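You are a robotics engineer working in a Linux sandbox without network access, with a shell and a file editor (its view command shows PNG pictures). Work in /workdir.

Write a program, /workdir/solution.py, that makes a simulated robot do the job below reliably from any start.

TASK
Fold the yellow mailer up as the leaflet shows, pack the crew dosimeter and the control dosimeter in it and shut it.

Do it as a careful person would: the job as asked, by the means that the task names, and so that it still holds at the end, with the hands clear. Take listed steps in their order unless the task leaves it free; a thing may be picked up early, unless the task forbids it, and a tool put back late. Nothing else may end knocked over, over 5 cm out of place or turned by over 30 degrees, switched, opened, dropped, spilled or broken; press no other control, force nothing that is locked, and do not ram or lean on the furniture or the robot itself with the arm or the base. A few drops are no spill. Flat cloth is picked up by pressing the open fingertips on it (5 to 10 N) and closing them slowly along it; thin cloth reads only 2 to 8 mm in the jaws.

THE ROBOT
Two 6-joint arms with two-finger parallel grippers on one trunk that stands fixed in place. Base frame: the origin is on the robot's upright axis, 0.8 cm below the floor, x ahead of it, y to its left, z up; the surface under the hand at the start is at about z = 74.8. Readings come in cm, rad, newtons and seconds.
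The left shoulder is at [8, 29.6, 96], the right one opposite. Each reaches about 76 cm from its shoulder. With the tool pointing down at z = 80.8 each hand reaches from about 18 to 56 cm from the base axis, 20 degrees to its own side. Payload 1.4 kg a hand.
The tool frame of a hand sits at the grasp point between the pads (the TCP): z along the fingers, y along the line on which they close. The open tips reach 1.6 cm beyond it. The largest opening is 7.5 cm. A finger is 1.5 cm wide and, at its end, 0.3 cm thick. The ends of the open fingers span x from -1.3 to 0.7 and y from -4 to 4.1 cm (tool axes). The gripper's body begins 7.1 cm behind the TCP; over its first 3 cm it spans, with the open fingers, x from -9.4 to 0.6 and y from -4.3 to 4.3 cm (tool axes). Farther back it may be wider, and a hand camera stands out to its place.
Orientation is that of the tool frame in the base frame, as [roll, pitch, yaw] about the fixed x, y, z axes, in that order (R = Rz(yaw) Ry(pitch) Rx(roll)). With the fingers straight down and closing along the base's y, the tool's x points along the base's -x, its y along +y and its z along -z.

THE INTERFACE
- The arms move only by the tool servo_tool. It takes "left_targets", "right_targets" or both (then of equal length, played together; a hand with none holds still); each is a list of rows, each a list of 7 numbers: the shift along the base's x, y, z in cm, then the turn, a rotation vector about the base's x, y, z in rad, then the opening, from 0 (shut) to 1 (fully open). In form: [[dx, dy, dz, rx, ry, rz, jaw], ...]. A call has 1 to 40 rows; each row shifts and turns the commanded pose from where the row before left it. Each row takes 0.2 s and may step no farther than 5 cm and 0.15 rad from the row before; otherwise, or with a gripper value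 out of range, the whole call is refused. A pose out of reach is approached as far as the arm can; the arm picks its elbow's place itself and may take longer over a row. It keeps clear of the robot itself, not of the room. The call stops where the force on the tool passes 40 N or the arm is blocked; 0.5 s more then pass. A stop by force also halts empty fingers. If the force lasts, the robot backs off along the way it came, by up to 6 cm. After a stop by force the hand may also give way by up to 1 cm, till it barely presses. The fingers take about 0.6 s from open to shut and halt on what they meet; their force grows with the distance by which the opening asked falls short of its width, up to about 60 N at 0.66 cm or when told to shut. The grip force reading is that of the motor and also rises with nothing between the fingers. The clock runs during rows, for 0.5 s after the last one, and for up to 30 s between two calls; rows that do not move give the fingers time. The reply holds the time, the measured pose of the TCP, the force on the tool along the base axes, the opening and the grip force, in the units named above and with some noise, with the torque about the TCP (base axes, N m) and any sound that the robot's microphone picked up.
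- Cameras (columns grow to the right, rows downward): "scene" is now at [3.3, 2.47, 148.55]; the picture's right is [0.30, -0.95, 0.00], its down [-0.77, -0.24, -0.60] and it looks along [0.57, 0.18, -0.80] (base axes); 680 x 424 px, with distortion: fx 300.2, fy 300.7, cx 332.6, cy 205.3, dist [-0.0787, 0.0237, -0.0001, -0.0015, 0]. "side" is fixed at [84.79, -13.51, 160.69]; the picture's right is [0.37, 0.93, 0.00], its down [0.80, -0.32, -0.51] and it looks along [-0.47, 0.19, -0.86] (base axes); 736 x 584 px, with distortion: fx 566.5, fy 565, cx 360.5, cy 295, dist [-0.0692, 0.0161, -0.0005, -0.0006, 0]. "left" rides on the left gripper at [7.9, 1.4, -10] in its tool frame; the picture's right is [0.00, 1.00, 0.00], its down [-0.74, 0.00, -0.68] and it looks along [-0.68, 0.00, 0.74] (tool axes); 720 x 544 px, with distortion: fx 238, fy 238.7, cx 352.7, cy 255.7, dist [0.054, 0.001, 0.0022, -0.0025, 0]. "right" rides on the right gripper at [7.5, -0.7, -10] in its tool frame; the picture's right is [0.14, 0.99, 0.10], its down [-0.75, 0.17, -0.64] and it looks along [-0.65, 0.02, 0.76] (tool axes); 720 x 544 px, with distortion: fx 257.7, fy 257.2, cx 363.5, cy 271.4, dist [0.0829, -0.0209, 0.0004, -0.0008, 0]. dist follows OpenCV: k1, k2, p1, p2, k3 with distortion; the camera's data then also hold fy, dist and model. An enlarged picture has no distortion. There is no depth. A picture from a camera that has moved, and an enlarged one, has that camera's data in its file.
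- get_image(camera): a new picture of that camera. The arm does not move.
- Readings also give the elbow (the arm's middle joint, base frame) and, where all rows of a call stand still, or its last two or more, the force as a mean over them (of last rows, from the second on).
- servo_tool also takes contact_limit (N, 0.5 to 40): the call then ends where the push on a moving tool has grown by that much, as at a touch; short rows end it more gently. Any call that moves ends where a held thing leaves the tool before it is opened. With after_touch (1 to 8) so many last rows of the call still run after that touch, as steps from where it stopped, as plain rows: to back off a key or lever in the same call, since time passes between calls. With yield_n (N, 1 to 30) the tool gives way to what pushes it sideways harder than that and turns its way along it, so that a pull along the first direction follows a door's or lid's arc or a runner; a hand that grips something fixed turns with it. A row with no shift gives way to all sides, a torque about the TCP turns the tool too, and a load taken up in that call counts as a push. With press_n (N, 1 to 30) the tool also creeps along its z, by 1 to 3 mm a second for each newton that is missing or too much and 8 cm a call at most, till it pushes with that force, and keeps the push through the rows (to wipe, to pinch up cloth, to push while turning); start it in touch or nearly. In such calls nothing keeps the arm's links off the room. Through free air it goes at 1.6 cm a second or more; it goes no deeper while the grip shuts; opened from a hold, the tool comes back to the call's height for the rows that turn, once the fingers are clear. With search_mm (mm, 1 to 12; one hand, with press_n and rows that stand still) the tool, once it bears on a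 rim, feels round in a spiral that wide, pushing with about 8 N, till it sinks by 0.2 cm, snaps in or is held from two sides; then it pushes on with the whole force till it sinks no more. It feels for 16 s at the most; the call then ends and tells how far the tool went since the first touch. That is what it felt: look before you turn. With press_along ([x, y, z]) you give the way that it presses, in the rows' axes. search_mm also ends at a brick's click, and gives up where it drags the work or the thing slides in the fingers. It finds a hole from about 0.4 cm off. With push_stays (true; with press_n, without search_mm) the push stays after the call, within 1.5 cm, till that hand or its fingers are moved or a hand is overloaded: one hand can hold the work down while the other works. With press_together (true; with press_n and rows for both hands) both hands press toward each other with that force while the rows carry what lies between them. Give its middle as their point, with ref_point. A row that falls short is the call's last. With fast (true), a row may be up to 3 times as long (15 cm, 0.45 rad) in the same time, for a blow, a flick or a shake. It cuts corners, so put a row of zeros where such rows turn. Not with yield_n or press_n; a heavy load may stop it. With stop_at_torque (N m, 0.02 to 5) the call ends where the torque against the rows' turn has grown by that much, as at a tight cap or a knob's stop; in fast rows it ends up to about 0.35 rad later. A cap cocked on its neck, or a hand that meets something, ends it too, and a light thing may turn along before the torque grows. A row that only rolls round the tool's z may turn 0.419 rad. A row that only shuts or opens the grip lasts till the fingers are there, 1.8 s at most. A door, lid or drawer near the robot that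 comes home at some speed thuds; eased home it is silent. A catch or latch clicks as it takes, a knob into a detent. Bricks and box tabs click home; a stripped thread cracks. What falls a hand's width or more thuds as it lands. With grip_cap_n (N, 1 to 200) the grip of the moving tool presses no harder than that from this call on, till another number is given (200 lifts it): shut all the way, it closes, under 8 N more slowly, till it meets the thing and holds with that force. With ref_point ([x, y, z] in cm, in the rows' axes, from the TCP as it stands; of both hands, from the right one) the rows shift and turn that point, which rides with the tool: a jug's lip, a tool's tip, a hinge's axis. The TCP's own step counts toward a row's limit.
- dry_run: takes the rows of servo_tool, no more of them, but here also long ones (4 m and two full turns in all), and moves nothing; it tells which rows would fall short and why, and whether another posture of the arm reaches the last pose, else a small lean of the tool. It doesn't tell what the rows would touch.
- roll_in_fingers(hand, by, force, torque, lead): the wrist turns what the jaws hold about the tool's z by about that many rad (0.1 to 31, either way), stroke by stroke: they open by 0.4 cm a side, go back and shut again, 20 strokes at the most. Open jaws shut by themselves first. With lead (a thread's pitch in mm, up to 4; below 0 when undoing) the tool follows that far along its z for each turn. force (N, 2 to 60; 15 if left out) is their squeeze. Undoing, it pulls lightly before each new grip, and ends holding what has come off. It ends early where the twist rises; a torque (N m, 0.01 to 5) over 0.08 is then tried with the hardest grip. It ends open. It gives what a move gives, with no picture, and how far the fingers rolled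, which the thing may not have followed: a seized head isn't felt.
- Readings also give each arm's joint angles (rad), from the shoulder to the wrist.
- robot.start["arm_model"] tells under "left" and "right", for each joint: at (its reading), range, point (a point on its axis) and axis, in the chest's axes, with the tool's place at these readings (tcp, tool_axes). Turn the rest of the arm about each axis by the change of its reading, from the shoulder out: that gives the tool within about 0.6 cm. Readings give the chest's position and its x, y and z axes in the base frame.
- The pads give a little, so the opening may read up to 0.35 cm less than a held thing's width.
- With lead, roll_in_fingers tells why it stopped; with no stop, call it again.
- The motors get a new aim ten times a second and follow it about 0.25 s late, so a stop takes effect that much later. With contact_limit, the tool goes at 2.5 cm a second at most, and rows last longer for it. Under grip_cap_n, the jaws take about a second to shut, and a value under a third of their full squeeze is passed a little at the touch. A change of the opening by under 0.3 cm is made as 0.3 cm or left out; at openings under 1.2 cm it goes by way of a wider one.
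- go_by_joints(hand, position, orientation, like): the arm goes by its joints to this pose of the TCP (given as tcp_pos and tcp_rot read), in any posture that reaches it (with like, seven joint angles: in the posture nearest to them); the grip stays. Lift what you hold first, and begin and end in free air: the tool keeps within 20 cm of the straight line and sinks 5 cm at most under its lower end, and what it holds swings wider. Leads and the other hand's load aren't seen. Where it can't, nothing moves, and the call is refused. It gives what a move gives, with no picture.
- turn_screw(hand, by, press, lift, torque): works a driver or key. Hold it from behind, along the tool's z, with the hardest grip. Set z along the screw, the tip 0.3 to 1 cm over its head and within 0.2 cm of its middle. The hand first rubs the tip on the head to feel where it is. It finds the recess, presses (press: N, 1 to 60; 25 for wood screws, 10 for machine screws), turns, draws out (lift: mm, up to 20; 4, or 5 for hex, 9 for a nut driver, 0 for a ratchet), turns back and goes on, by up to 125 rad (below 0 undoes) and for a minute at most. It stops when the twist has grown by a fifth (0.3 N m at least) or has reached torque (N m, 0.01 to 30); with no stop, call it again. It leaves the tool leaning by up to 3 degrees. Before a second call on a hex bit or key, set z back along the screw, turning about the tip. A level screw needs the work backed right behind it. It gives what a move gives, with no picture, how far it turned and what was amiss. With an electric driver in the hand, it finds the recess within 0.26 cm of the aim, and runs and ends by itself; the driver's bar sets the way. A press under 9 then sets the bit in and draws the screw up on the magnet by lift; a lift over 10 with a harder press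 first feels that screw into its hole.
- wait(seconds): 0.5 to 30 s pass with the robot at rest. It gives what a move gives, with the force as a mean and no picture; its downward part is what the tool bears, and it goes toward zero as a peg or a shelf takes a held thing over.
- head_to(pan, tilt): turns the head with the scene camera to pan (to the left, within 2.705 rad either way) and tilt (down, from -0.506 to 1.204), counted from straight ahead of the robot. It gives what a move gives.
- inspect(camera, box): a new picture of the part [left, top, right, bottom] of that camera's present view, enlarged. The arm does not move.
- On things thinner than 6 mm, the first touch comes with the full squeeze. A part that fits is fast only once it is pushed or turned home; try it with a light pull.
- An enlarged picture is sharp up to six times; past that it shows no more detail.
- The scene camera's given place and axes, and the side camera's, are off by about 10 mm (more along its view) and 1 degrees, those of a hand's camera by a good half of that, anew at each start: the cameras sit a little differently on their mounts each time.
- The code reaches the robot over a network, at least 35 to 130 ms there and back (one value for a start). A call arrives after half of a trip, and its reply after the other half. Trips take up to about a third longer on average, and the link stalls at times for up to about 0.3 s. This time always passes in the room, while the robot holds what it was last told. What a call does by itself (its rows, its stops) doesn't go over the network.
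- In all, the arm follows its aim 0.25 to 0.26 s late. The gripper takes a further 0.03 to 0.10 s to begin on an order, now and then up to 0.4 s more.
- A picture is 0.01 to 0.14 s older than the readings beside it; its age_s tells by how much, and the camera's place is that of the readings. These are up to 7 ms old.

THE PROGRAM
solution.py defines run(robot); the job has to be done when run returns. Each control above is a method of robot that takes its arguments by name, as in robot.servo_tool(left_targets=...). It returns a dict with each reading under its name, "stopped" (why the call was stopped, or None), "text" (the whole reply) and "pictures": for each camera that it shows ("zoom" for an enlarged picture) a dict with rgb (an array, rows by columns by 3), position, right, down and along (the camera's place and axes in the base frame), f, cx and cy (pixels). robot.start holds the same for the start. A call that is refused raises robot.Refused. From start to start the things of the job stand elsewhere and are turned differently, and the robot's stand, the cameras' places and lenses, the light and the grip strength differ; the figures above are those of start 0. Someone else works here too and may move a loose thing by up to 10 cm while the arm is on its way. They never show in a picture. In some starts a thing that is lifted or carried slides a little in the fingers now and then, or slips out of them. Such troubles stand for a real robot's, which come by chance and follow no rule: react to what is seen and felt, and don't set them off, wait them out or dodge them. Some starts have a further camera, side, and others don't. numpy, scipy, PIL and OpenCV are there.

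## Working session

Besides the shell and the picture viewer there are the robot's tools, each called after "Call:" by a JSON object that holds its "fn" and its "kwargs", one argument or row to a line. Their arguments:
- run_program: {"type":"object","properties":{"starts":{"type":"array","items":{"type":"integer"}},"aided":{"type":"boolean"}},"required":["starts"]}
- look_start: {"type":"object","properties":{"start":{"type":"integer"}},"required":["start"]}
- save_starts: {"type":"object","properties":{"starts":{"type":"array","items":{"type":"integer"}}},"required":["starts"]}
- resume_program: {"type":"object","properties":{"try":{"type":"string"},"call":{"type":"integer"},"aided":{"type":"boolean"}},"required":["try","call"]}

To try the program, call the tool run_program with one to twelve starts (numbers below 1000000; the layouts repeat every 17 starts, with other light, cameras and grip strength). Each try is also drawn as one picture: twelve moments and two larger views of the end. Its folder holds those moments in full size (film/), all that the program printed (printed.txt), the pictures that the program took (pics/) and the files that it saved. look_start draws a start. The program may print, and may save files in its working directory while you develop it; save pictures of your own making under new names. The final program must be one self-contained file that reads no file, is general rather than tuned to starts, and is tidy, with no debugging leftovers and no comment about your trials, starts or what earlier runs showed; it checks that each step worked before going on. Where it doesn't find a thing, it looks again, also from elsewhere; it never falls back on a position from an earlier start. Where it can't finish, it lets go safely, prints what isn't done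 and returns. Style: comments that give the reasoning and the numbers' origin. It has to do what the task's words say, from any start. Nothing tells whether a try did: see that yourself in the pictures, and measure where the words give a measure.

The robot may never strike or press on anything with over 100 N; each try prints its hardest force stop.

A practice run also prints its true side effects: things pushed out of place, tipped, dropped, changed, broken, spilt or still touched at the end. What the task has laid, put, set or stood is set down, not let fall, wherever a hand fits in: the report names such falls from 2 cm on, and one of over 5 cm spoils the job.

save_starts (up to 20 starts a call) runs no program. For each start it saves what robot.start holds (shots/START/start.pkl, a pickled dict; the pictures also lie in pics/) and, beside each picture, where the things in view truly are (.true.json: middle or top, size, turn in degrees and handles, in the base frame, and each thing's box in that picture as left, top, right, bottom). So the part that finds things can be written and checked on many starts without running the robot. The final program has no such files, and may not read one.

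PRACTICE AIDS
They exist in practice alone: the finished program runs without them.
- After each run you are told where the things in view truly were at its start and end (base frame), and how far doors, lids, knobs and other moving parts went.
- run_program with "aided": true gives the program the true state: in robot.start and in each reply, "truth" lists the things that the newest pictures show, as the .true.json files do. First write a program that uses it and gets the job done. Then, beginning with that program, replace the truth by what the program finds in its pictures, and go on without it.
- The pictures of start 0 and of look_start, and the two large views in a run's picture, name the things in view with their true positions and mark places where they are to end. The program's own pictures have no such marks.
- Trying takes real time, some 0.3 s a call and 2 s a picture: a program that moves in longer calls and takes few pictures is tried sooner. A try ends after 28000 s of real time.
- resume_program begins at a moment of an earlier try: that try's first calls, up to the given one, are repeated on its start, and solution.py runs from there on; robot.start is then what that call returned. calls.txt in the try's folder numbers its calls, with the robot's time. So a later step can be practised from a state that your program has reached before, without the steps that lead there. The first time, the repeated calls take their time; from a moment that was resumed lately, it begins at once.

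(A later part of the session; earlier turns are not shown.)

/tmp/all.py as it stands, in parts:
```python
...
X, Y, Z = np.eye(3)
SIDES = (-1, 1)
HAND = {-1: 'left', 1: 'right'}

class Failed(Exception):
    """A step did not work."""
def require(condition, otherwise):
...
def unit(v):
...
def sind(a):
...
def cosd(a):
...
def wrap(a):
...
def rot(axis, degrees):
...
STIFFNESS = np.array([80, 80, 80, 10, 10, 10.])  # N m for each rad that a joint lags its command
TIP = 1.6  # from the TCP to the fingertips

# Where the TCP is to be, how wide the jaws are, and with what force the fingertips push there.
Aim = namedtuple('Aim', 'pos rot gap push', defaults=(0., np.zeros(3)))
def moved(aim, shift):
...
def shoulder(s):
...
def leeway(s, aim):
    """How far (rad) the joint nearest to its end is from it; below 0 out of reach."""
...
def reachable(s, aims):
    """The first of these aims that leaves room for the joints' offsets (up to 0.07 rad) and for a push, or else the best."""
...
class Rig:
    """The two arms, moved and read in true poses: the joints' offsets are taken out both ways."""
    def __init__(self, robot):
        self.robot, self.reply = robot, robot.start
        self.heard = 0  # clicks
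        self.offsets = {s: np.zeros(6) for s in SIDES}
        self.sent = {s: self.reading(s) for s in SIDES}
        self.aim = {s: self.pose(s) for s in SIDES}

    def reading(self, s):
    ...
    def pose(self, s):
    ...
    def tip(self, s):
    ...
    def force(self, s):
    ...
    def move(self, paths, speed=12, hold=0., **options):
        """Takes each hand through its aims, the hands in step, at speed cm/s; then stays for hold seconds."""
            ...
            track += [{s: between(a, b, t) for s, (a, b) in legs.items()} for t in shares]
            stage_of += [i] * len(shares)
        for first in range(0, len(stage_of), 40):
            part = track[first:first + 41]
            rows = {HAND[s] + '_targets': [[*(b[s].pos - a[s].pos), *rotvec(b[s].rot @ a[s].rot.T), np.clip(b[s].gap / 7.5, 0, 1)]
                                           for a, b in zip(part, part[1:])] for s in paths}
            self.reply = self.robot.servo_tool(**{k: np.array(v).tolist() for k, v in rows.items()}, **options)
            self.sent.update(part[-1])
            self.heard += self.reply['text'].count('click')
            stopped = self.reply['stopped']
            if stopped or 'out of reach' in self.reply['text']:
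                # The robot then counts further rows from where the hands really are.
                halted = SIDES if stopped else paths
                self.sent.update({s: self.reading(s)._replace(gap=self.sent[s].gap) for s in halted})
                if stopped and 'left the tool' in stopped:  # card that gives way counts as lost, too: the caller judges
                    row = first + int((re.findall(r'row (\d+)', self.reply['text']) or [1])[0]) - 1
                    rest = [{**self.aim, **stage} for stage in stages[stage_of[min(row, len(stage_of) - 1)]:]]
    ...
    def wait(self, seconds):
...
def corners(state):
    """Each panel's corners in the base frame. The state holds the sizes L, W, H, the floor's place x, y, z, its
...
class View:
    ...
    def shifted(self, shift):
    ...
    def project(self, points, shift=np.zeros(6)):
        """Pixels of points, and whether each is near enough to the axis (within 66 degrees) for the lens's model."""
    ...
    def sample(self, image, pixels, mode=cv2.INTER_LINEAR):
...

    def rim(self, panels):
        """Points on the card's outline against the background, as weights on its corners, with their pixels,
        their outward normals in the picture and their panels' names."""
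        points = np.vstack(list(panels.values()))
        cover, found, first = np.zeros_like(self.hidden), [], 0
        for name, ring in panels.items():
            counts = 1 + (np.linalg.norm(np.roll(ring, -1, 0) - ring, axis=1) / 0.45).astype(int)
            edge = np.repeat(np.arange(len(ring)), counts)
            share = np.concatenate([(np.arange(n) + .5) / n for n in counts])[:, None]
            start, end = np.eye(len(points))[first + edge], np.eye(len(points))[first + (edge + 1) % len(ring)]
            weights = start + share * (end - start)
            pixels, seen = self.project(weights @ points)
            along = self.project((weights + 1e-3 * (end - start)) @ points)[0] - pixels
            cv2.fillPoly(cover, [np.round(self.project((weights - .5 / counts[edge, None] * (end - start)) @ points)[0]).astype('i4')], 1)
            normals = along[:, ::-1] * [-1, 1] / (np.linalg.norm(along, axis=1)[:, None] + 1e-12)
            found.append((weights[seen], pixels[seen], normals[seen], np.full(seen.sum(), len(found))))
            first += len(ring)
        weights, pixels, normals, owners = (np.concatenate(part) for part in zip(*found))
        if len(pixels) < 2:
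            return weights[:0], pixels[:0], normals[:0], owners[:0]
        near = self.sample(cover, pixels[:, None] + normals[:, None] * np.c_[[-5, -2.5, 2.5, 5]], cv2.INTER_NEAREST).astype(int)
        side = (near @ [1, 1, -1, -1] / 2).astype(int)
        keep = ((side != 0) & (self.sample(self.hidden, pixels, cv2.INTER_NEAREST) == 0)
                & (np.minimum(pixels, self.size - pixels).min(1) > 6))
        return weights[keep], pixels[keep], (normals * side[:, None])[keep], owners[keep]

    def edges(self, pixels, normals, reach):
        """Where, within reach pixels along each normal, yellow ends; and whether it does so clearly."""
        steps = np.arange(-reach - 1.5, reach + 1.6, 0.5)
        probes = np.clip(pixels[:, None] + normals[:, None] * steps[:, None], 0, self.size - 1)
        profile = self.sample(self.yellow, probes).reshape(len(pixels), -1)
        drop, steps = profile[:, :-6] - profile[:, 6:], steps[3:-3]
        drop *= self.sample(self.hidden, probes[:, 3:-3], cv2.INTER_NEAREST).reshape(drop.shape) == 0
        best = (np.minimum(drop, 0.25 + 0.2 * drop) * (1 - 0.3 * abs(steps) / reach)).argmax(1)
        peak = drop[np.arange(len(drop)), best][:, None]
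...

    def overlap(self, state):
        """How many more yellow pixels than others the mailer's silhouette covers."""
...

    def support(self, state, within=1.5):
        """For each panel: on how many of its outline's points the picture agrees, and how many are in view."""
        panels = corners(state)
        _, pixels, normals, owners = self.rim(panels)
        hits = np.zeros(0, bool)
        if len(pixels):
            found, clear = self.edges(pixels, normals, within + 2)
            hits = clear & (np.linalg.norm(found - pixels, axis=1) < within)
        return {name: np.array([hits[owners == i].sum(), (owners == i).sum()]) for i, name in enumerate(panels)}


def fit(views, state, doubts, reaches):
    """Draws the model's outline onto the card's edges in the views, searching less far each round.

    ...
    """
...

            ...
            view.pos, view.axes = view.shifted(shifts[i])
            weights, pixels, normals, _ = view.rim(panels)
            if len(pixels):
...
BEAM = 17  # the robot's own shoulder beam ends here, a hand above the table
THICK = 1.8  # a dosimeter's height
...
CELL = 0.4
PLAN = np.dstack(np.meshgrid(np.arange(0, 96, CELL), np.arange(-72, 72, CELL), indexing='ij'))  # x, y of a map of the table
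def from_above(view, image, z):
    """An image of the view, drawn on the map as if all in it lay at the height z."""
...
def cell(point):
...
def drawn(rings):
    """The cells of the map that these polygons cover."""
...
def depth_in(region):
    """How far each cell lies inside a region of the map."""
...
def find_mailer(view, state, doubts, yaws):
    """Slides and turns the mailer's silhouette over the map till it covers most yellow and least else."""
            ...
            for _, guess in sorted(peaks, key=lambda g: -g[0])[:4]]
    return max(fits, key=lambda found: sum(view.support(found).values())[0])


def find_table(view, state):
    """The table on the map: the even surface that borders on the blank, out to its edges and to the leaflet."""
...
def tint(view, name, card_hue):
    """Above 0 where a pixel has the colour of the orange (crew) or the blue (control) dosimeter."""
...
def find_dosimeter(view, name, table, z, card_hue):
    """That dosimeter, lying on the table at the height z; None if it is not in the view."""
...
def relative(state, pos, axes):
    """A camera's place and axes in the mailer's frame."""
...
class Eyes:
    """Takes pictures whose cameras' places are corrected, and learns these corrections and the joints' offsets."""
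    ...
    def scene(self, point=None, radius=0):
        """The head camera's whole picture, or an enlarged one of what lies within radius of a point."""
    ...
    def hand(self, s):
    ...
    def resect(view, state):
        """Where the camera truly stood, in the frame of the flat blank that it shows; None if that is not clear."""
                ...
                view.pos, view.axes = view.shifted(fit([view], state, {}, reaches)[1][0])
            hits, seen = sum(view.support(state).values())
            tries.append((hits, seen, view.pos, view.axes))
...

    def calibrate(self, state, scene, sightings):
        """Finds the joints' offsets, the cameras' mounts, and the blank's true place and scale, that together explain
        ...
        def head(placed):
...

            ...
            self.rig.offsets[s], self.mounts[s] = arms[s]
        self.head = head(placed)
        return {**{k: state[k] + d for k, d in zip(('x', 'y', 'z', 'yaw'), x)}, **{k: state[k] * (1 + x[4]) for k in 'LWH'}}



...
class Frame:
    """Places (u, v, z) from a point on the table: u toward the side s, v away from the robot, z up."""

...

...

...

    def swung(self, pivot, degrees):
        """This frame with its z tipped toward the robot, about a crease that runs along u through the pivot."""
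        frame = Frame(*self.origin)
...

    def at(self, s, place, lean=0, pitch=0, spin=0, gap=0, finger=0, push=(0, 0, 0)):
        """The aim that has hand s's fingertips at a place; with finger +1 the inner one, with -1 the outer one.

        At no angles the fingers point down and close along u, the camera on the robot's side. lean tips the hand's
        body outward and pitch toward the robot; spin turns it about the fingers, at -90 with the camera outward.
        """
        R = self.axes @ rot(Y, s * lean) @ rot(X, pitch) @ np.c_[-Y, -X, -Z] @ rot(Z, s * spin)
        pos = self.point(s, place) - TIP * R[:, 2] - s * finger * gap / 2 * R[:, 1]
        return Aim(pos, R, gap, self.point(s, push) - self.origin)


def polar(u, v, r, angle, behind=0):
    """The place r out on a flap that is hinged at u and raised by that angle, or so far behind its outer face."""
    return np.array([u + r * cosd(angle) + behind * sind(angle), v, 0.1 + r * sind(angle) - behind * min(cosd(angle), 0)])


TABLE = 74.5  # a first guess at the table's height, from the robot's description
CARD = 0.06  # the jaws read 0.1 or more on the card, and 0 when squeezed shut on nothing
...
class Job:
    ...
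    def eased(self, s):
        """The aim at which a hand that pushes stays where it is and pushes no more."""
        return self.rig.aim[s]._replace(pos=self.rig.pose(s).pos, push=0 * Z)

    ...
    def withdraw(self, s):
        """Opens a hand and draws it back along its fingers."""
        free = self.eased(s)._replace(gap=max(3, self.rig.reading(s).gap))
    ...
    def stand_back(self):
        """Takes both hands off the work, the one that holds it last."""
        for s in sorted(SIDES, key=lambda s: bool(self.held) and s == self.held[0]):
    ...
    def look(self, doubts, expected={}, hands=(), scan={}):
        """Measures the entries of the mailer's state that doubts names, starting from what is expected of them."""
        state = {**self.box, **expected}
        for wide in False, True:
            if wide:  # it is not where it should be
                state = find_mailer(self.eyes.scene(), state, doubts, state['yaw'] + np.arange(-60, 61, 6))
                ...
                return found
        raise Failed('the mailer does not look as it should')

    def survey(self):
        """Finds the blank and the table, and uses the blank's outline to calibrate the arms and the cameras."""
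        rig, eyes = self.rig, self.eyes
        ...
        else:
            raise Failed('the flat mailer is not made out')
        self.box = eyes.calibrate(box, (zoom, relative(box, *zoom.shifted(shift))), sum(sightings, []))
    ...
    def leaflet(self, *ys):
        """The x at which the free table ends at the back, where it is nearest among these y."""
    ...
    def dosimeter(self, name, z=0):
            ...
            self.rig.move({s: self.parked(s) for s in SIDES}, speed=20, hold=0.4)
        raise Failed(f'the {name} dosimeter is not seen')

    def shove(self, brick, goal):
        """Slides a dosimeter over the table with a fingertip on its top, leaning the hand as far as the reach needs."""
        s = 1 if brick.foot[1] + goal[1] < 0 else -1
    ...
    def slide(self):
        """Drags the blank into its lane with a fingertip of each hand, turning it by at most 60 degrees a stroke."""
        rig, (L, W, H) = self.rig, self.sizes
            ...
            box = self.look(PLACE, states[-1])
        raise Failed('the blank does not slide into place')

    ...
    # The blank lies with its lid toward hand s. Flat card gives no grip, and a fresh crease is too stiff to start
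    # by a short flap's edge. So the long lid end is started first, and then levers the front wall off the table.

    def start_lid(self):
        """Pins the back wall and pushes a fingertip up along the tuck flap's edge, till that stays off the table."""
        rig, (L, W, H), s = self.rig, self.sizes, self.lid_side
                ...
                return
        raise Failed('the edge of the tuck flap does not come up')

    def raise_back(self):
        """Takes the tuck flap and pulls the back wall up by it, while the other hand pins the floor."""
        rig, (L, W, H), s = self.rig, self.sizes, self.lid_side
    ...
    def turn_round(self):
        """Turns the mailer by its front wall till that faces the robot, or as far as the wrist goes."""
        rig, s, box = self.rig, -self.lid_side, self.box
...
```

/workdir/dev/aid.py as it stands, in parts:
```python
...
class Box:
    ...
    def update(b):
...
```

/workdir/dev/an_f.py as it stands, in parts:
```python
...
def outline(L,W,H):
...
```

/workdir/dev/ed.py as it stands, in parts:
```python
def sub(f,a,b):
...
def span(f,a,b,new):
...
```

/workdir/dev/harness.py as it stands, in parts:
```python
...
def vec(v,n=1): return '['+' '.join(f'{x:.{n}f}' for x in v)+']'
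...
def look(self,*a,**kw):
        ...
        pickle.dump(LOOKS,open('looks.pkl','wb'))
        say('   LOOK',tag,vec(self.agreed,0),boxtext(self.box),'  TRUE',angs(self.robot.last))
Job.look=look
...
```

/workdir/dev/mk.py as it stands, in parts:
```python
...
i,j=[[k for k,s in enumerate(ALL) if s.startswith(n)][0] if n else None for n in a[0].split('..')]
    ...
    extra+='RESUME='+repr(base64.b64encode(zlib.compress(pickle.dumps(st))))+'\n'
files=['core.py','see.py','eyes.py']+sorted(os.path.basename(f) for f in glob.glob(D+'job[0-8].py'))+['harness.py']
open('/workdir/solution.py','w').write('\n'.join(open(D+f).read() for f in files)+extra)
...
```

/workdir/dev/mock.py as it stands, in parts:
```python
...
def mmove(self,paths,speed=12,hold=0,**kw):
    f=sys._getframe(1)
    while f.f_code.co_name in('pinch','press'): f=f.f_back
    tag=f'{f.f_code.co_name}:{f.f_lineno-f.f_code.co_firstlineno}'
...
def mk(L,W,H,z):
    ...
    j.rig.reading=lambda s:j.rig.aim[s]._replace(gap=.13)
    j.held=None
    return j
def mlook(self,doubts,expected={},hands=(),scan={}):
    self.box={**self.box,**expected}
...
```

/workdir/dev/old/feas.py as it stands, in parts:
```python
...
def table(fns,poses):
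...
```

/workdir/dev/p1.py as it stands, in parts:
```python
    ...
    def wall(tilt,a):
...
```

```bash
cd /workdir/dev && mkdir -p v067 && cp core.py see.py eyes.py job?.py harness.py v067/ && cat > job0.py <<'E'

# ---------------------------------------------------------------- the job

TABLE = 74.5  # a first guess at the table's height, from the robot's description
CARD = 0.06  # the jaws read 0.1 or more on the card, and 0 when squeezed shut on nothing
SET = 12  # seconds for which a bend is held: the crease then keeps about 0.6 of it, so square takes 150 degrees
# How much the entries of the mailer's state may change between two looks, and what is added once its walls stand.
PLACE = dict(x=1.5, y=1.5, yaw=5)
STANDING = dict(PLACE, front=3, back=6, lid=8, tuck=8)


class Frame:
    """Places (u, v, z) from a point on the table: u toward the side s, v away from the robot, z up."""

    def __init__(self, x, y, z, yaw=-90):
        self.origin, self.axes = np.array([x, y, z], float), rot(Z, yaw)

    def point(self, s, place):
        return self.origin + self.axes @ (np.array([s, 1, 1]) * place)

    def place(self, s, point):
        return (point - self.origin) @ self.axes * [s, 1, 1]

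    def swung(self, pivot, degrees):
        """This frame with its z tipped toward the robot, about a crease that runs along u through the pivot."""
        frame = Frame(*self.origin)
        frame.axes = self.axes @ rot(X, degrees)
        frame.origin += (self.axes - frame.axes) @ pivot
        return frame

    def at(self, s, place, lean=0, pitch=0, spin=0, gap=0, finger=0, push=(0, 0, 0)):
        """The aim that has hand s's fingertips at a place; with finger +1 the inner one, with -1 the outer one.

        At no angles the fingers point down and close along u, the camera on the robot's side. lean tips the hand's
        body outward and pitch toward the robot; spin turns it about the fingers, at -90 with the camera outward.
        The steps choose these angles to keep the fingers' 10 cm wide roots and the camera clear of standing card,
        of the other hand and of the robot's beam, within the wrist's range.
        """
        R = self.axes @ rot(Y, s * lean) @ rot(X, pitch) @ np.c_[-Y, -X, -Z] @ rot(Z, s * spin)
        pos = self.point(s, place) - TIP * R[:, 2] - s * finger * gap / 2 * R[:, 1]
        return Aim(pos, R, gap, self.point(s, push) - self.origin)


def outward(angle):
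    """The way along a flap that is raised by that angle about a crease along v."""
    return np.array([cosd(angle), 0, sind(angle)])


def forward(angle):
    """The way along a flap that is tipped by that angle from upright toward the robot."""
    return np.array([0, -sind(angle), cosd(angle)])


def polar(u, v, r, angle, behind=0):
    """The place r out on a flap that is hinged at u and raised by that angle, or so far behind its outer face."""
    return (u, v, 0.1) + r * outward(angle) + behind * np.array([sind(angle), 0, max(-cosd(angle), 0)])


class Job:
    """The steps of the job. Each ends by checking its result, and can be begun again where it has failed."""

    def __init__(self, robot):
        self.robot, self.rig = robot, Rig(robot)
        self.eyes = Eyes(self.rig)
        self.box = dict(L=17.2, W=11.9, H=5.2, z=TABLE)  # a mailer of middling size, till this one is measured
        self.views = []  # the pictures of the last look
        self.table = self.hue = None  # the free table on the map; the card's green / red
        self.lane = self.lid_side = None  # where the flat blank is to lie, and at which hand its lid points there
        self.home = None  # where the mailer is to stand after that
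        self.holder = None  # the hand that holds the mailer, and by which part
        self.halves = None  # the half of the box for each dosimeter

    @property
    def sizes(self):
        return self.box['L'], self.box['W'], self.box['H']

    def frame(self, turned=0):
        return Frame(self.box['x'], self.box['y'], self.box['z'] - 0.1, self.box['yaw'] + turned)

    def parked(self, s):
        """Out of the head camera's view of the table."""
        return Frame(24, 0, 0).at(s, (48, 0, 94))

    def aside(self, s):
        """Out of the head camera's view of the mailer."""
        return Frame(32, 0, self.box['z']).at(s, (36, 0, 14), 15)

    def eased(self, s):
        """The aim at which a hand that pushes stays where it is and pushes no more."""
        return self.rig.aim[s]._replace(pos=self.rig.pose(s).pos, push=0 * Z)

    def lifted(self, s, by):
        return [self.eased(s), moved(self.eased(s), by * Z)]

    def bear(self, aims, force):
        """Lowers the hands from these aims till each presses with most of that force; gives the shift each needed."""
        shifts = dict.fromkeys(aims, 0 * Z)
        for _ in range(5):
            pressing = {s: moved(aim, shifts[s])._replace(push=-force * Z) for s, aim in aims.items()}
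            self.rig.move(pressing, speed=4, hold=0.4)
            light = [s for s in aims if self.rig.force(s)[2] < 0.7 * force]
            if not light:
                return shifts
            shifts.update({s: shifts[s] - 0.3 * Z for s in light})
        raise Failed('a fingertip finds nothing to press on')

    def pin(self, s, frame, u, force, lean, over):
        """Holds the flat card down with a fingertip, hard enough for the friction to beat the other hand's push."""
        self.rig.move({s: [frame.at(s, (u, 0, z), lean) for z in (over, 1.3)]})
        self.bear({s: frame.at(s, (u, 0, 0.4), lean)}, force)

    def pinch(self, s, path, force, part):
        self.rig.move({s: path}, speed=8, hold=1, grip_cap_n=force)
        require(self.holds(s), f'the {part} is not in the jaws')

    def holds(self, s):
        return CARD < self.rig.reading(s).gap < 1

    def withdraw(self, s):
        """Opens a hand and draws it back along its fingers."""
        free = self.eased(s)._replace(gap=max(3, self.rig.reading(s).gap))
        back = reachable(s, [moved(free, by * (0.12 * Z - free.rot[:, 2])) for by in (8, 6, 4, 0)])
        self.rig.move({s: [self.eased(s), free, back, self.aside(s)]}, hold=0.2)

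    def let_go(self):
        if self.holder:
            self.withdraw(self.holder[0])
        self.holder = None

    def stand_back(self):
        """Takes both hands off the work, the one that holds it last."""
        for s in sorted(SIDES, key=lambda s: s in (self.holder or ())):
            for _ in range(3):
                with suppress(Failed, self.robot.Refused):
                    self.withdraw(s)
                    break
        self.holder = None

    def look(self, doubts, expected=None, scan=None, hand=None):
        """Measures the entries of the mailer's state that doubts names, starting from what is expected of them.

        scan gives, for flaps that may stand quite otherwise, the angles to try. A hand's camera may help.
        """
        state, scan = {**self.box, **(expected or {})}, scan or {}
        for wide in False, True:
            if wide:  # it is not where it should be
                state = find_mailer(self.eyes.scene(), state, doubts, state['yaw'] + np.arange(-60, 61, 6))
            points = np.vstack([*corners(state).values(), *corners({**state, **dict.fromkeys(scan, 0)}).values()])
            middle = (points.min(0) + points.max(0)) / 2
            self.views = [self.eyes.scene(middle, np.linalg.norm(points - middle, axis=1).max() + 4)]
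            self.views += [self.eyes.hand(hand)] if hand else []
            for name, angles in scan.items():
                state[name] = max(angles, key=lambda a: sum(view.overlap({**state, name: a}) for view in self.views)
                                  - abs(a - state[name]))
            found = fit(self.views, state, doubts, (24, 16, 10, 6, 3))[0]
            hits, seen = self.views[0].support(found, 2.5)
            if hits > max(25, 0.55 * seen):
                self.box = found
                return found
        raise Failed('the mailer does not look as it should')

    # ------------------------------------------------------------ getting ready

    def survey(self):
        """Finds the blank and the table, and uses the blank's outline to calibrate the arms and the cameras."""
        rig, eyes, doubts = self.rig, self.eyes, dict(PLACE, L=1.5, W=1, H=0.5)

        def lies_there():
            view = eyes.scene(middle, 30)
            view.pos, view.axes = view.shifted(shift)
            hits, seen = view.support(box)
            return hits > max(150, 0.7 * seen)

        rig.move({s: self.parked(s) for s in SIDES}, speed=22)
        for pan in 0, 0.05, 0.3, -0.3:
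            self.robot.head_to(pan=pan, tilt=1.05)
            rig.wait(0.5)
            whole = eyes.scene()
            whole.doubt = (0.01, 0.01)
            box = find_mailer(whole, self.box, doubts, range(-180, 180, 6))
            middle = corners(box)['back'].mean(0)
            zoom = eyes.scene(middle, 30)
            box, (shift,) = fit([zoom], box, doubts, (10, 6, 3, 2))
            if lies_there():
                sightings = [self.sight(s, box) for s in SIDES]
                if lies_there() and min(map(len, sightings)) >= 4:
                    break
        else:
            raise Failed('the flat mailer is not made out')
        self.box = eyes.calibrate(box, (zoom, relative(box, *zoom.shifted(shift))), sum(sightings, []))
        whole = eyes.scene()
        self.table = find_table(whole, self.box) & (abs(PLAN[..., 1] - middle[1]) < 56)
        card = from_above(whole, whole.rgb, box['z'])[drawn(corners(self.box).values()) > 0]
        red, green, _ = np.median(card, axis=0) + 8
        self.hue = green / red

    def sight(self, s, box):
        """Pictures of the blank from a hand's camera, in postures like those that the work will use."""
        over, sightings = Frame(np.clip(box['x'], 36, 40), -s * np.clip(-s * box['y'], 0, 8), TABLE), []
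        for place, angles in (((6, -2, 14), (0, 0, 0)), ((14, -4, 12), (45, 0, 0)), ((12, 0, 8), (36, 0, -90)),
                              ((4, 3, 14), (25, -12, -90)), ((4, 0, 10), (25, 35, -90)), ((-4, -4, 8), (0, 0, -45)),
                              ((5, 0, 7), (-20, 10, 0)), ((8, 0, 6), (0, 30, 0)), ((8, 0, 8), (48, 28, 30))):
            self.rig.move({s: over.at(s, place, *angles)}, speed=20, hold=0.4)
            view = self.eyes.hand(s)
            resection = self.eyes.resect(view, box)
            if resection:
                sightings.append((view, resection))
        self.rig.move({s: self.parked(s)}, speed=22, hold=0.4)
        return sightings

    def free(self, *ys):
        """From which x to which the table is free at all of these y: from its front edge to the leaflet."""
        lines = self.table[:, [cell((0, y))[1] for y in ys]]
        return CELL * lines.argmax(0).max(), PLAN[-1, 0, 0] - CELL * lines[::-1].argmax(0).max()

    def dosimeter(self, name):
        """Finds a dosimeter on the table; if need be with the arms elsewhere, since they may hide it."""
        def find(view):
            return find_dosimeter(view, name, self.table, self.box['z'], self.hue)

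        for stance in None, self.parked, self.aside:
            if stance:
                self.rig.move({s: stance(s) for s in SIDES}, speed=20, hold=0.4)
            brick = find(self.eyes.scene())
            brick = brick and find(self.eyes.scene(brick.foot, 13))
            for s in SIDES if stance else ():
                brick = brick or find(self.eyes.hand(s))
            if brick:
                return brick
        raise Failed(f'the {name} dosimeter is not seen')

    def shove(self, brick, goal):
        """Slides a dosimeter over the table with a fingertip on its top, leaning the hand as far as the reach needs."""
        s = 1 if brick.foot[1] + goal[1] < 0 else -1
        way = np.array([*goal, brick.foot[2]]) - brick.foot

        def at(share, z, push=0 * Z):
            foot = brick.foot + share * way
            back = shoulder(s) - foot
            frame = Frame(*foot, np.degrees(np.arctan2(s * back[1], s * back[0])))
            lean = np.interp(np.hypot(*back[:2]), (35, 70), (10, 58))
            return frame.at(s, (0, 0, THICK + z), lean)._replace(push=push)

        self.rig.move({s: [at(0, 7), at(0, 1.2)]}, speed=18)
        z = 0.2 + self.bear({s: at(0, 0.2)}, 5)[s][2]
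        self.rig.move({s: [at(t, z, 2 * unit(way) - 5 * Z) for t in np.linspace(0.1, 1, 6)]}, speed=7)
        self.rig.move({s: self.lifted(s, 6) + [self.parked(s)]}, speed=18, hold=0.2)

    def underway(self, gone, turned):
        """The flat blank's state at these shares of its way and of its turn into the lane, about its back crease."""
        box = self.box
        yaws = [box['yaw'] + t * wrap(self.lane[2] - box['yaw']) for t in (0, 1, turned)]
        first, last, now = (rot(Z, yaw)[:2, 1] * box['W'] / 2 for yaw in yaws)
        x, y = (1 - gone) * (first + [box['x'], box['y']]) + gone * (last + self.lane[:2]) - now
        return {**box, 'x': x, 'y': y, 'yaw': yaws[2]}

    def make_room(self):
        """Chooses where to work, and slides the dosimeters out of the way of card and hands."""
        box = self.look(PLACE)

        def cost(place):
            # Both hands reach best 39 ahead. The floor has to lie on the table, and the hands need 11 behind it.
            x, y = place
            return (max(0, self.free(y - 8, y + 8)[0] + box['W'] / 2 + 1 - x) + 0.3 * abs(x - 39) + 0.15 * abs(y)
                    + max(0, x + box['W'] / 2 + 11 - self.free(y - 22, y + 22)[1]))

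        self.home = min(product(range(37, 47), range(-6, 7)), key=cost)
        lanes = {s: (max(35, self.free(10 * s, -30 * s)[0] + 5), 4 * s, 90 + 90 * s) for s in SIDES}
        s = min(SIDES, key=lambda s: abs(wrap(lanes[s][2] - box['yaw'])) + 15 * lanes[s][0])
        self.lane, self.lid_side = lanes[s], s
        rings = [ring for t in np.linspace(0, 1, 12) for ring in corners(self.underway(t, t)).values()]
        # Where the palms come down near the table: at the blank's ends, and later at both side flaps.
        for x, left, right in (self.lane[0], 26 * s, -39 * s), (self.home[0], self.home[1] + 32, self.home[1] - 32):
            rings.append([(x - 5, left), (x + 10, left), (x + 10, right), (x - 5, right)])
        rings.append([self.home + 21 * np.array([cosd(a), sind(a)]) for a in range(0, 360, 15)])
        clear = depth_in(drawn(rings) == 0) - 5.5  # half of a dosimeter's diagonal
        reach = np.hypot(PLAN[..., 0] - 6, abs(PLAN[..., 1]) - 30)
        spots = PLAN[(clear > 2) & (depth_in(self.table) > 7) & (reach > 26) & (reach < 62)]
        for name in 'crew', 'control':
            for tries_left in range(4, -1, -1):
                brick = self.dosimeter(name)
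                if clear[cell(brick.foot)] > 0:
                    break
                require(tries_left and len(spots), f'the {name} dosimeter is in the way')
                self.shove(brick, spots[np.linalg.norm(spots - brick.foot[:2], axis=1).argmin()])
            spots = spots[np.linalg.norm(spots - brick.foot[:2], axis=1) > 11]

    def slide(self):
        """Drags the blank into its lane with a fingertip of each hand, turning it by at most 60 degrees a stroke."""
        rig, (L, W, H) = self.rig, self.sizes
        spots = np.array([(x, y, 0) for x in range(-18, 19, 2) for y in range(-10, 26, 2)
                          if (abs(x) < L / 2 - 2.5 and 2.5 - W / 2 - H < y < 1.5 * W + H - 1)
                          or (abs(y) < W / 2 - 2 and abs(x) < L / 2 + H)])

        def at(s, i, z, force=0):
            # The card's friction on the table is 0.4 of the push.
            push = force * (0.4 * unit(tips[s][i] - tips[s][i - 1]) - Z)
            return Frame(*tips[s][i]).at(s, z * Z, 10, 10)._replace(push=push)

        box = self.look(PLACE)
        for _ in range(7):
            miss = abs(wrap(self.lane[2] - box['yaw']))
            if miss < 6 and np.hypot(box['x'] - self.lane[0], box['y'] - self.lane[1]) < 1.7:
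                return
            states = [self.underway(t, t / np.ceil(miss / 60 + 0.01)) for t in np.linspace(0, 1, 7)]
            paths = np.array([spots @ rot(Z, state['yaw']).T + [state[k] for k in 'xyz'] for state in states])
            # The best pair of spots stays on the table and within reach, with room between the hands.
            on_table = paths[..., 0] - max(33, self.free(-15, 15)[0] + 2)
            left, right = (np.minimum(on_table, 47 - np.linalg.norm((paths - shoulder(s))[..., :2], axis=2)).min(0)
                           for s in SIDES)
            apart = (paths[:, :, None, 1] - paths[:, None, :, 1]).min(0)
            score = np.minimum(np.minimum.outer(left, right), 0.7 * (apart - 14))
            tips = {s: paths[:, i] for s, i in zip(SIDES, np.unravel_index(score.argmax(), score.shape))}
            rig.move({s: [at(s, 0, 7), at(s, 0, 1.2)] for s in SIDES}, speed=20)
            shifts = self.bear({s: at(s, 0, 0.2) for s in SIDES}, 5)
            rig.move({s: [moved(at(s, i, 0.2, 5), shifts[s]) for i in range(1, 7)] for s in SIDES}, speed=7)
            rig.move({s: self.lifted(s, 5) + [self.aside(s)] for s in SIDES}, speed=18, hold=0.2)
            box = self.look(PLACE, states[-1])
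        raise Failed('the blank does not slide into place')

    # ------------------------------------------------------------ front and back wall
    # The blank lies with its lid toward hand s. Flat card gives no grip, and a fresh crease is too stiff to start
    # by a short flap's edge. So the long lid end is started first, and then levers the front wall off the table.

    def look_at_walls(self):
        return self.look(dict(PLACE, front=8, back=8, lid=5, tuck=5), dict(tilt=0, front=0, back=0),
                         scan=dict(back=range(0, 91, 15), front=(0, 30, 60)))

    def start_lid(self):
        """Pins the back wall and pushes a fingertip up along the tuck flap's edge, till that stays off the table."""
        rig, (_, W, H), s = self.rig, self.sizes, self.lid_side

        def edge(a):
            return polar(W / 2 + H, 0, W - 0.2, a) + (H - 0.55) * outward(1.4 * a) - 0.1 * Z

        def at(shift, push=0 * Z, a=0):
            # The finger stays square to the card, within the angle of friction, so that the edge does not slip off.
            return frame.at(s, edge(a) + shift, lean - 1.05 * a, push=push)

        self.pin(-s, self.frame(90 * s), -W / 2 - 1.5, 12, 25, over=4)
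        for lean in -5, -9, -2, -12, -7:
            frame = self.frame(90 * s)
            rig.move({s: [at(1.2 * X + 4 * Z), at(1.2 * X + 1.2 * Z)]}, speed=15)
            rig.move({s: [at(1.2 * X, -3 * Z), at(-0.8 * X, (-3, 0, -3)), at(-0.8 * X, (-5, 0, -2.5))]}, speed=4)
            touch = frame.place(s, rig.tip(s)) - edge(0)
            rig.move({s: [at(touch, 1.5 * Z - (4 if a else 5) * outward(a), a) for a in range(0, 25, 3)]}, speed=8)
            rig.move({s: [at(touch + X + Z, a=24), self.aside(s)]}, hold=0.2)
            box = self.look(dict(PLACE, lid=5, tuck=5))
            if corners(box)['tuck'][:, 2].max() > box['z'] + 0.9:
                return rig.move({-s: self.lifted(-s, 2)})
        raise Failed('the edge of the tuck flap does not come up')

    def raise_back(self):
        """Takes the tuck flap and pulls the back wall up by it, while the other hand pins the floor."""
        rig, (_, W, H), s = self.rig, self.sizes, self.lid_side
        frame = self.frame(90 * s)

        def at(beyond, a, lean, gap=0, push=0 * Z):
            return frame.at(s, polar(W / 2, 0, 2 * H + W - 0.75 + beyond, a), lean, gap=gap, finger=-1, push=push)

        def pull(a, force=0):
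            return reachable(s, [at(-3.2, a, np.clip(88 - a, low, 58), 0, force * outward(a)) for low in (12, 18, 24)])

        self.pin(-s, frame, 0.5, 14, 35, over=2)
        u, _, z = frame.place(s, corners(self.box)['tuck'].mean(0))
        under = max(0, np.degrees(np.arctan2(z, u - W / 2)) - 7)
        rig.move({s: [at(3, under + 8, 55, 3), at(2, under + 2.5, 55, 3)]})
        if not under:
            # A finger that is pushed tip first over the table jams. So it feels for the table and goes in just above.
            rig.move({s: at(1.2, 0, 55, 3, -2 * Z)}, speed=4, hold=0.2)
            skim = (frame.place(s, rig.tip(s))[2] - 1.5 * sind(55) + 0.3) * Z
            rig.move({s: [moved(at(beyond, 0, 55, 3), skim) for beyond in (1.8, -1.6)]}, speed=5)
        steps = [(-2, max(under, 7), 58, 3), (-2.4, max(under + 3, 15), 60, 3), (-3.2, max(under + 6, 24), 60, 2)]
        rig.move({s: [at(*step) for step in steps]}, speed=8)
        self.pinch(s, pull(steps[-1][1] + 1), 30, 'tuck flap')
        rig.move({s: [pull(a, 3) for a in range(35, 96, 10) if a > under]}, hold=2)
        # The crease keeps some 40 degrees, so lowering the lid again tips the floor up like a seesaw.
        rig.move({s: [pull(a) for a in (90, 80, 70, 60)]})
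        rig.move({-s: self.lifted(-s, 2) + [frame.at(-s, (W / 2 + H + 4, 3, 4), 45), self.aside(-s)]})
        rig.move({s: [pull(a) for a in (50, 40, 30, 20, 11)]}, speed=10, hold=0.4)
        box = self.look(dict(PLACE, tilt=10, back=10, lid=8, tuck=10), dict(tilt=28, front=0, back=38, lid=0, tuck=20))
        require(box['tilt'] > 15, 'the front wall does not come off the table')

    def grip_wall(self, angle, tilt=0, out=2.3, gap=0):
        """The jaws on the front wall from beyond its edge, with the wall and the floor at these angles to the table."""
        s, W = -self.lid_side, self.box['W']
        place = polar(-W / 2, 3, W, tilt) + out * outward(angle)
        return self.frame(-90 * s).at(s, place, min(90 - angle, 57), gap=gap, push=-2 * Z * (tilt == 0))

    def take_wall(self):
        s, tilt = -self.lid_side, self.box['tilt']
        angle = tilt + self.box['front']
        self.rig.move({s: [self.grip_wall(angle, tilt, out, 5) for out in (self.box['H'] + 4, 2.3)]})
        self.pinch(s, self.grip_wall(angle, tilt), 30, 'front wall')
        self.holder = s, 'wall'

    def fold_walls(self):
        """Takes the front wall and folds both walls well past upright, as they will spring back."""
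        rig, (_, W, H), s = self.rig, self.sizes, self.lid_side
        front = self.grip_wall

        def back(a, lean, force=2, r=H + 1.5):
            return self.frame(90 * s).at(s, polar(W / 2, 3, r, a, 0.3), lean, push=force * outward(a + 90))

        if self.look_at_walls()['front'] < 25:
            if self.box['back'] < 10:
                self.start_lid()
            self.raise_back()
            self.take_wall()
            free, tilt = rig.aim[s]._replace(gap=2), self.box['tilt']
            rig.move({s: [free, moved(free, self.frame(90 * s).axes @ (7 * s, 0, 2.8))]}, speed=8)
            rig.move({-s: [front(tilt + 12, 0.7 * tilt), front(52, 0.4 * tilt), front(65, 3)]}, speed=8)
        else:
            self.take_wall()
        rig.move({-s: [front(a) for a in range(80, 123, 7) if leeway(-s, front(a)) > 0.1]}, speed=8)
        rig.move({-s: front(98)}, speed=8)
        require(self.holds(-s), 'the front wall has slipped from the jaws')
        under_lid = [back(18, 62, 0, 2 * H + W - 4.5), back(32, 62, 0, H + 6.5), back(55, 62, 0, H + 3)]
        rig.move({s: under_lid + [back(75, 60, 1.5)]}, speed=8)
        bowing = [front(a) for a in (90, 72, 60, 50, 40)]  # out of the lid's way
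        rig.move({s: [back(90, 55), back(110, 45), back(130, 38)], -s: bowing}, speed=7)
        rig.move({s: [back(145, 32), back(158, 30, 3)]}, speed=6)
        rig.wait(SET)
        easing = [back(a, lean, 0) for a, lean in ((155, 32), (140, 36), (120, 42), (100, 50), (80, 50))]
        rig.move({s: easing + [back(35, 45, 0, 12), self.aside(s)]}, speed=10)
        rig.move({-s: [front(a) for a in (55, 75, 90)]}, speed=8, hold=0.2)
        box = self.look(dict(STANDING, front=5, back=8), dict(tilt=0, front=88, back=85, lid=8, tuck=3),
                        scan=dict(back=(40, 62, 85)))
        require(box['back'] > 70, 'the back wall does not stay up')

    def turn_round(self):
        """Turns the mailer by its front wall till that faces the robot, or as far as the wrist goes."""
        if not self.holder:
            self.look(dict(STANDING, front=15), dict(front=58))
            self.take_wall()
        rig, s, box = self.rig, -self.lid_side, self.box
        grip, origin, whole = self.eased(s), self.frame().origin, wrap(-90 - box['yaw'])

        def at(t, angle):
            R = rot(Z, t * angle)
            return Aim(origin + R @ (grip.pos - origin) + [*t * (self.home - origin[:2]), 0.5], R @ grip.rot)

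        angle = max((a for a in np.linspace(0, whole, 51) if not a or leeway(s, at(1, a)) > 0.12), key=abs)
        rig.move({s: [at(t, angle) for t in np.linspace(0, 1, 7)]}, speed=10)
        free = rig.aim[s]._replace(gap=5)
        rig.move({s: [free, moved(free, 6 * Z), self.aside(s)]}, hold=0.2)
        self.holder = None
        expected = dict(x=self.home[0], y=self.home[1], yaw=box['yaw'] + angle, front=58)
        box = self.look(dict(STANDING, front=10, back=3), expected)
        require(abs(wrap(box['yaw'] + 90)) < 35, 'the mailer has not turned with the hand')
E
cat > job1.py <<'E'
    # ------------------------------------------------------------ ears and side walls
    # The light mailer slides at any touch, so one hand holds its front wall while the other folds.

    def grip_front(self, s, gap=0, up=0, out=0, push=0):
        """Hand s across the front wall, near its own end and leaning out of the other hand's way."""
        L, W, H = self.sizes
        return self.frame().at(s, (L / 2 - 3.5, -W / 2 - 0.05 - out, H - 2.7 + up), 36, 1, -90, gap, push=-push * Z)

    def take_front(self, s):
        """Pinches the front wall, sets it upright and brings the mailer square before the robot."""
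        if self.holder == (s, 'front') and self.holds(s):
            return
        self.let_go()
        rig, box = self.rig, self.look(dict(STANDING, front=10))
        out = (box['H'] - 1.5) * cosd(box['front'])
        rig.move({s: [self.grip_front(s, 5, up, out) for up in (5, 0.3)]})
        closing = [self.grip_front(s, 5 * k, 0.3, out * (0.4 + 0.6 * k)) for k in np.linspace(1, 0, 6)]
        self.pinch(s, closing, FULL_GRIP, 'front wall')
        self.holder, up = (s, 'front'), rig.pose(s).pos[2] - self.grip_front(s).pos[2]
        box.update(x=self.home[0], y=self.home[1], yaw=-90, front=89)
        rig.move({s: self.grip_front(s, up=up, push=2)}, speed=5, hold=0.4)
        box = self.look(STANDING)
        require(np.hypot(box['x'] - self.home[0], box['y'] - self.home[1]) < 3, 'the mailer has not come along')

    def fold_ears(self, s):
        """Sweeps a fingertip round each ear's crease till the ear lies nearly on its wall."""
        self.take_front(-s)
        rig, (L, W, H), frame = self.rig, self.sizes, self.frame()

        def back(a, r=0.46 * W - 1.6, behind=0):
            # Low on the ear, or the push would fold the back wall instead.
            z, pitch, spin = (np.interp(a, (70, 160), ends) for ends in ((1, 1.5), (25, 36), (15, 30)))
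            u, v = r * cosd(a) + 0.4 * sind(a), r * sind(a) - 0.6 * cosd(a)  # beside the ear by half a fingertip
            return frame.at(s, (L / 2 - 0.22 + u, W / 2 + behind - v, z + 0.15 * behind), 46, pitch, spin)

        def front(a, r=3.2, z=H - 2.6):
            u, v = r * cosd(a) + 0.6 * sind(a), r * sind(a) - 0.4 * cosd(a)
            return frame.at(s, (L / 2 - 0.22 + u, v - W / 2, z), 36, -5, -90)

        rig.move({s: [moved(back(0, 10), 3 * Z), back(0, 8, 2.7), back(0, behind=2.7)]})
        rig.move({s: [back(a) for a in range(4, 165, 20)]}, speed=6)
        rig.wait(SET)
        rig.move({s: [back(a) for a in (140, 115, 90)] + [back(35, 7)]}, speed=8)
        rig.move({s: [front(25, 10, 4), front(-15, 8.5), front(-30, 4)]})
        rig.move({s: [front(a) for a in range(0, 169, 24)]}, speed=6, hold=3)
        rig.move({s: [front(a) for a in (140, 115, 90)] + [front(35, 8), self.aside(s)]}, speed=10, hold=0.2)
        ears = ('back ear', s), ('front ear', s)
        box = self.look({**STANDING, **dict.fromkeys(ears, 10)}, dict.fromkeys(ears, 88),
                        scan=dict.fromkeys(ears, range(-8, 90, 12)))
        require(min(box[ear] for ear in ears) > 65, f'a {HAND[s]} ear does not stay folded')

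    def under_side(self, s, r, angle):
        """A fingertip under the side flap, r from its crease."""
        lean, pitch = (np.interp(angle, (25, 92), ends) for ends in ((50, 40), (20, 32)))
        return self.frame().at(s, polar(self.box['L'] / 2, -1, r, angle, 0.3), lean, pitch)

    def raise_side(self, s):
        """Lifts the mailer by its front wall, gets a finger under the side flap and stands that up."""
        self.take_front(-s)
        rig, held, end = self.rig, self.rig.aim[-s], 2 * self.box['H'] + 0.4
        rig.move({-s: moved(held, 4.5 * Z + 0.7 * X), s: self.under_side(s, end + 3, 9)})
        rig.move({s: [self.under_side(s, end + 2, 5), self.under_side(s, end - 2, 8)]}, speed=6)
        rig.move({-s: held, s: self.under_side(s, end - 2, 22)}, speed=6)
        require(self.holds(-s), 'the front wall has slipped from the jaws')
        rig.move({s: [self.under_side(s, end - 2, a) for a in (40, 60, 78, 92)]}, speed=8, hold=4)
        rig.move({s: [self.under_side(s, end + beyond, a) for beyond, a in ((-2, 70), (-2, 40), (3, 30))]}, speed=8)
        if ('inner', -s) not in self.box:  # once a side is locked, it keeps the back wall upright
            self.nudge_back(s)
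        outer, top = ('outer', s), ('top', s)
        box = self.look({**STANDING, outer: 10, top: 10}, {outer: 45, top: 5}, scan={outer: range(0, 80, 10)})
        require(box[outer] > 28, f'the {HAND[s]} side flap does not stay up')

    def nudge_back(self, s):
        """Tips the back wall upright from behind a wing: if it leans back, its ear stands higher than the side wall."""
        L, W, H = self.sizes

        def at(out, behind):
            return self.frame().at(s, (L / 2 + H - 3.2 + out, W / 2 + behind, H + W / 2), 58, 25)

        self.rig.move({s: [at(9, -3), at(4, 0), at(4, 5), at(0, 5)]})
        self.rig.move({s: [at(0, -0.3), at(0, 2.5)]}, speed=4)
        self.rig.move({s: [at(5, 2.5), self.aside(s)]}, hold=0.2)

    def lean_lid(self, s):
        """Bends the lid back a little, so that its wing clears the side flap and the box lies open for packing."""
        self.take_front(-s)
        L, W, H = self.sizes

        def at(a, out=0):
            return self.frame().at(s, (L / 2 - 2.5 + out, W / 2 - 0.5, H) + 0.7 * W * forward(a), 40, 28, -90)

        self.rig.move({s: [at(25, 8), at(25)]})
        self.rig.move({s: [at(0), at(-17), at(-32)]}, speed=6, hold=1)
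        self.rig.move({s: [at(-10), at(20), at(25, 8), self.aside(s)]}, hold=0.2)
        self.look(dict(PLACE, lid=8, tuck=5), dict(back=89, lid=-5))
        require(self.closed < 5, 'the lid still leans over the box')

    def roll_side(self, s):
        """With the outer finger behind the wall, the inner one rolls the flap over it and down, ending in a pinch."""
        self.take_front(-s)
        rig, (L, _, H), frame = self.rig, self.sizes, self.frame()
        outer, top, inner, r = ('outer', s), ('top', s), ('inner', s), H - 1.8

        def over(a, lean, gap=None, force=2, up=0):
            place = (L / 2 - 0.3 - r * sind(a) + 0.3 * cosd(a), -1, H + 0.2 + r * cosd(a) + 0.15 * sind(a) + up)
            gap = gap or (r * sind(a) + 0.8) / cosd(lean)
            return frame.at(s, place, lean, 32, gap=gap, finger=1, push=-force * outward(a))

        def seat(lean, force):
            return frame.at(s, (L / 2 - 0.3, -1, H + 1 - r), lean, 32, push=-force * Z)

        if self.box.get(inner, 0) < 20:
            rig.move({s: [self.under_side(s, 2 * H + beyond, 25) for beyond in (4, -1.6)]})
            rig.move({s: [self.under_side(s, 2 * H - 1.6, a) for a in (40, 60, 78, 92)]}, speed=8)
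            start = [over(10, 35, 4), over(30, 30, 5.5)]
        else:  # rolled before, it has stayed curled
            start = [moved(over(55, 25, 5.8), -s * out * Y) for out in (2 * H + 2, H)]
        rig.move({s: start + [over(55, 25, 5.8), over(80, 22, 5.6)]}, speed=5, grip_cap_n=FULL_GRIP)
        rig.move({s: [over(100, 15), over(120, 7), over(140, 0, force=0)]}, speed=4)
        # The tabs scrape on the floor short of their slots. Pinched leaning inward and then straightened,
        # the double wall lifts them over it; leaned inward again and pressed, it drives them in, each with a click.
        rig.clicks = 0
        for inward in -8, -12, -16:
            rig.move({s: over(156, inward, force=0, up=0.7)}, speed=4)
            rig.move({s: seat(inward, 0)}, speed=4, hold=1.6, grip_cap_n=20)
            for lean in -3, 2, 7:
                if lean < 7 or rig.reading(s).gap > 0.9:  # the double wall is 0.6 thick
                    rig.move({s: seat(lean, 2)}, speed=4, hold=0.4)
            for lean in -6, -12, -17, -22:
                if rig.clicks < 2:
                    rig.move({s: seat(lean, 7)}, speed=4, hold=0.4)
            if rig.clicks >= 2:
                break
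        rig.move({s: seat(-4, 6)}, speed=4)
        free = self.eased(s)._replace(gap=2.5)
        rig.move({s: [rig.aim[s]._replace(gap=1.5), free, moved(free, 4 * Z - 1.5 * X), self.aside(s)]}, hold=0.2)
        box = self.look({**STANDING, outer: 8, inner: 10}, dict.fromkeys((outer, top, inner), 90 if rig.clicks else 45),
                        scan={outer: (45, 60, 75, 90)})
        require(box[outer] > 78, f'the {HAND[s]} tabs are not in their slots')
E
cat > job2.py <<'E'
    # ------------------------------------------------------------ packing

    def grip_brick(self, s, frame, up=0, gap=0, place=(0, 0), lean=0):
        """The jaws on a dosimeter's long sides, pitched so that in the box they clear both front wall and lid."""
        return frame.at(s, (place[0], place[1] - 1.3, 0.7 + up), lean, 29, gap=gap)

    def approach(self, brick):
        """The best way to take a dosimeter: the joints' leeway, the hand, and the frame along the dosimeter."""
        ways = [(s, Frame(*brick.foot, yaw)) for s in SIDES for yaw in (brick.yaw - 90, brick.yaw + 90)
                if cosd(yaw + 90) > -0.25 and s * brick.foot[1] < 5]
        return max(((min(leeway(s, self.grip_brick(s, frame, up)) for up in (0, 6)), s, frame) for s, frame in ways),
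                   key=lambda way: way[0])

    def carry(self, name, brick):
        """Lays a dosimeter in its half of the box; ends early where it has been moved or slips from the jaws."""
        rig, (L, _, H), half = self.rig, self.sizes, self.halves[name]
        _, s, frame = self.approach(brick)

        def loaded():
            return rig.aim[s].gap == 0 and 3.5 < rig.reading(s).gap < 6

        def inside(z, v=0, gap=0):
            return self.grip_brick(s, self.frame(), up + z, gap, (s * half * (width / 2 + 0.55), v), -7 * s * half)

        def beside(z):
            return self.grip_brick(s, self.frame(), z, place=(L / 2 + 9, 0))

        def set_down(path):
            rig.move({s: path}, speed=5)
            free = self.eased(s)._replace(gap=width + 0.9)
            rig.move({s: free}, hold=0.4)
            rig.move({s: moved(free, 2.5 * Z)}, speed=10)

        rig.move({s: self.grip_brick(s, frame, 6, 7.5)}, speed=15, hold=0.4)
        near = find_dosimeter(self.eyes.hand(s), name, self.table, self.box['z'], self.hue)
        if near and np.linalg.norm(near.foot - brick.foot) < 2 and abs(sind(near.yaw - brick.yaw)) < 0.2:
            frame.origin = near.foot
            rig.move({s: [self.grip_brick(s, frame, up, 7.5) for up in (3.5, 0)]}, speed=6)
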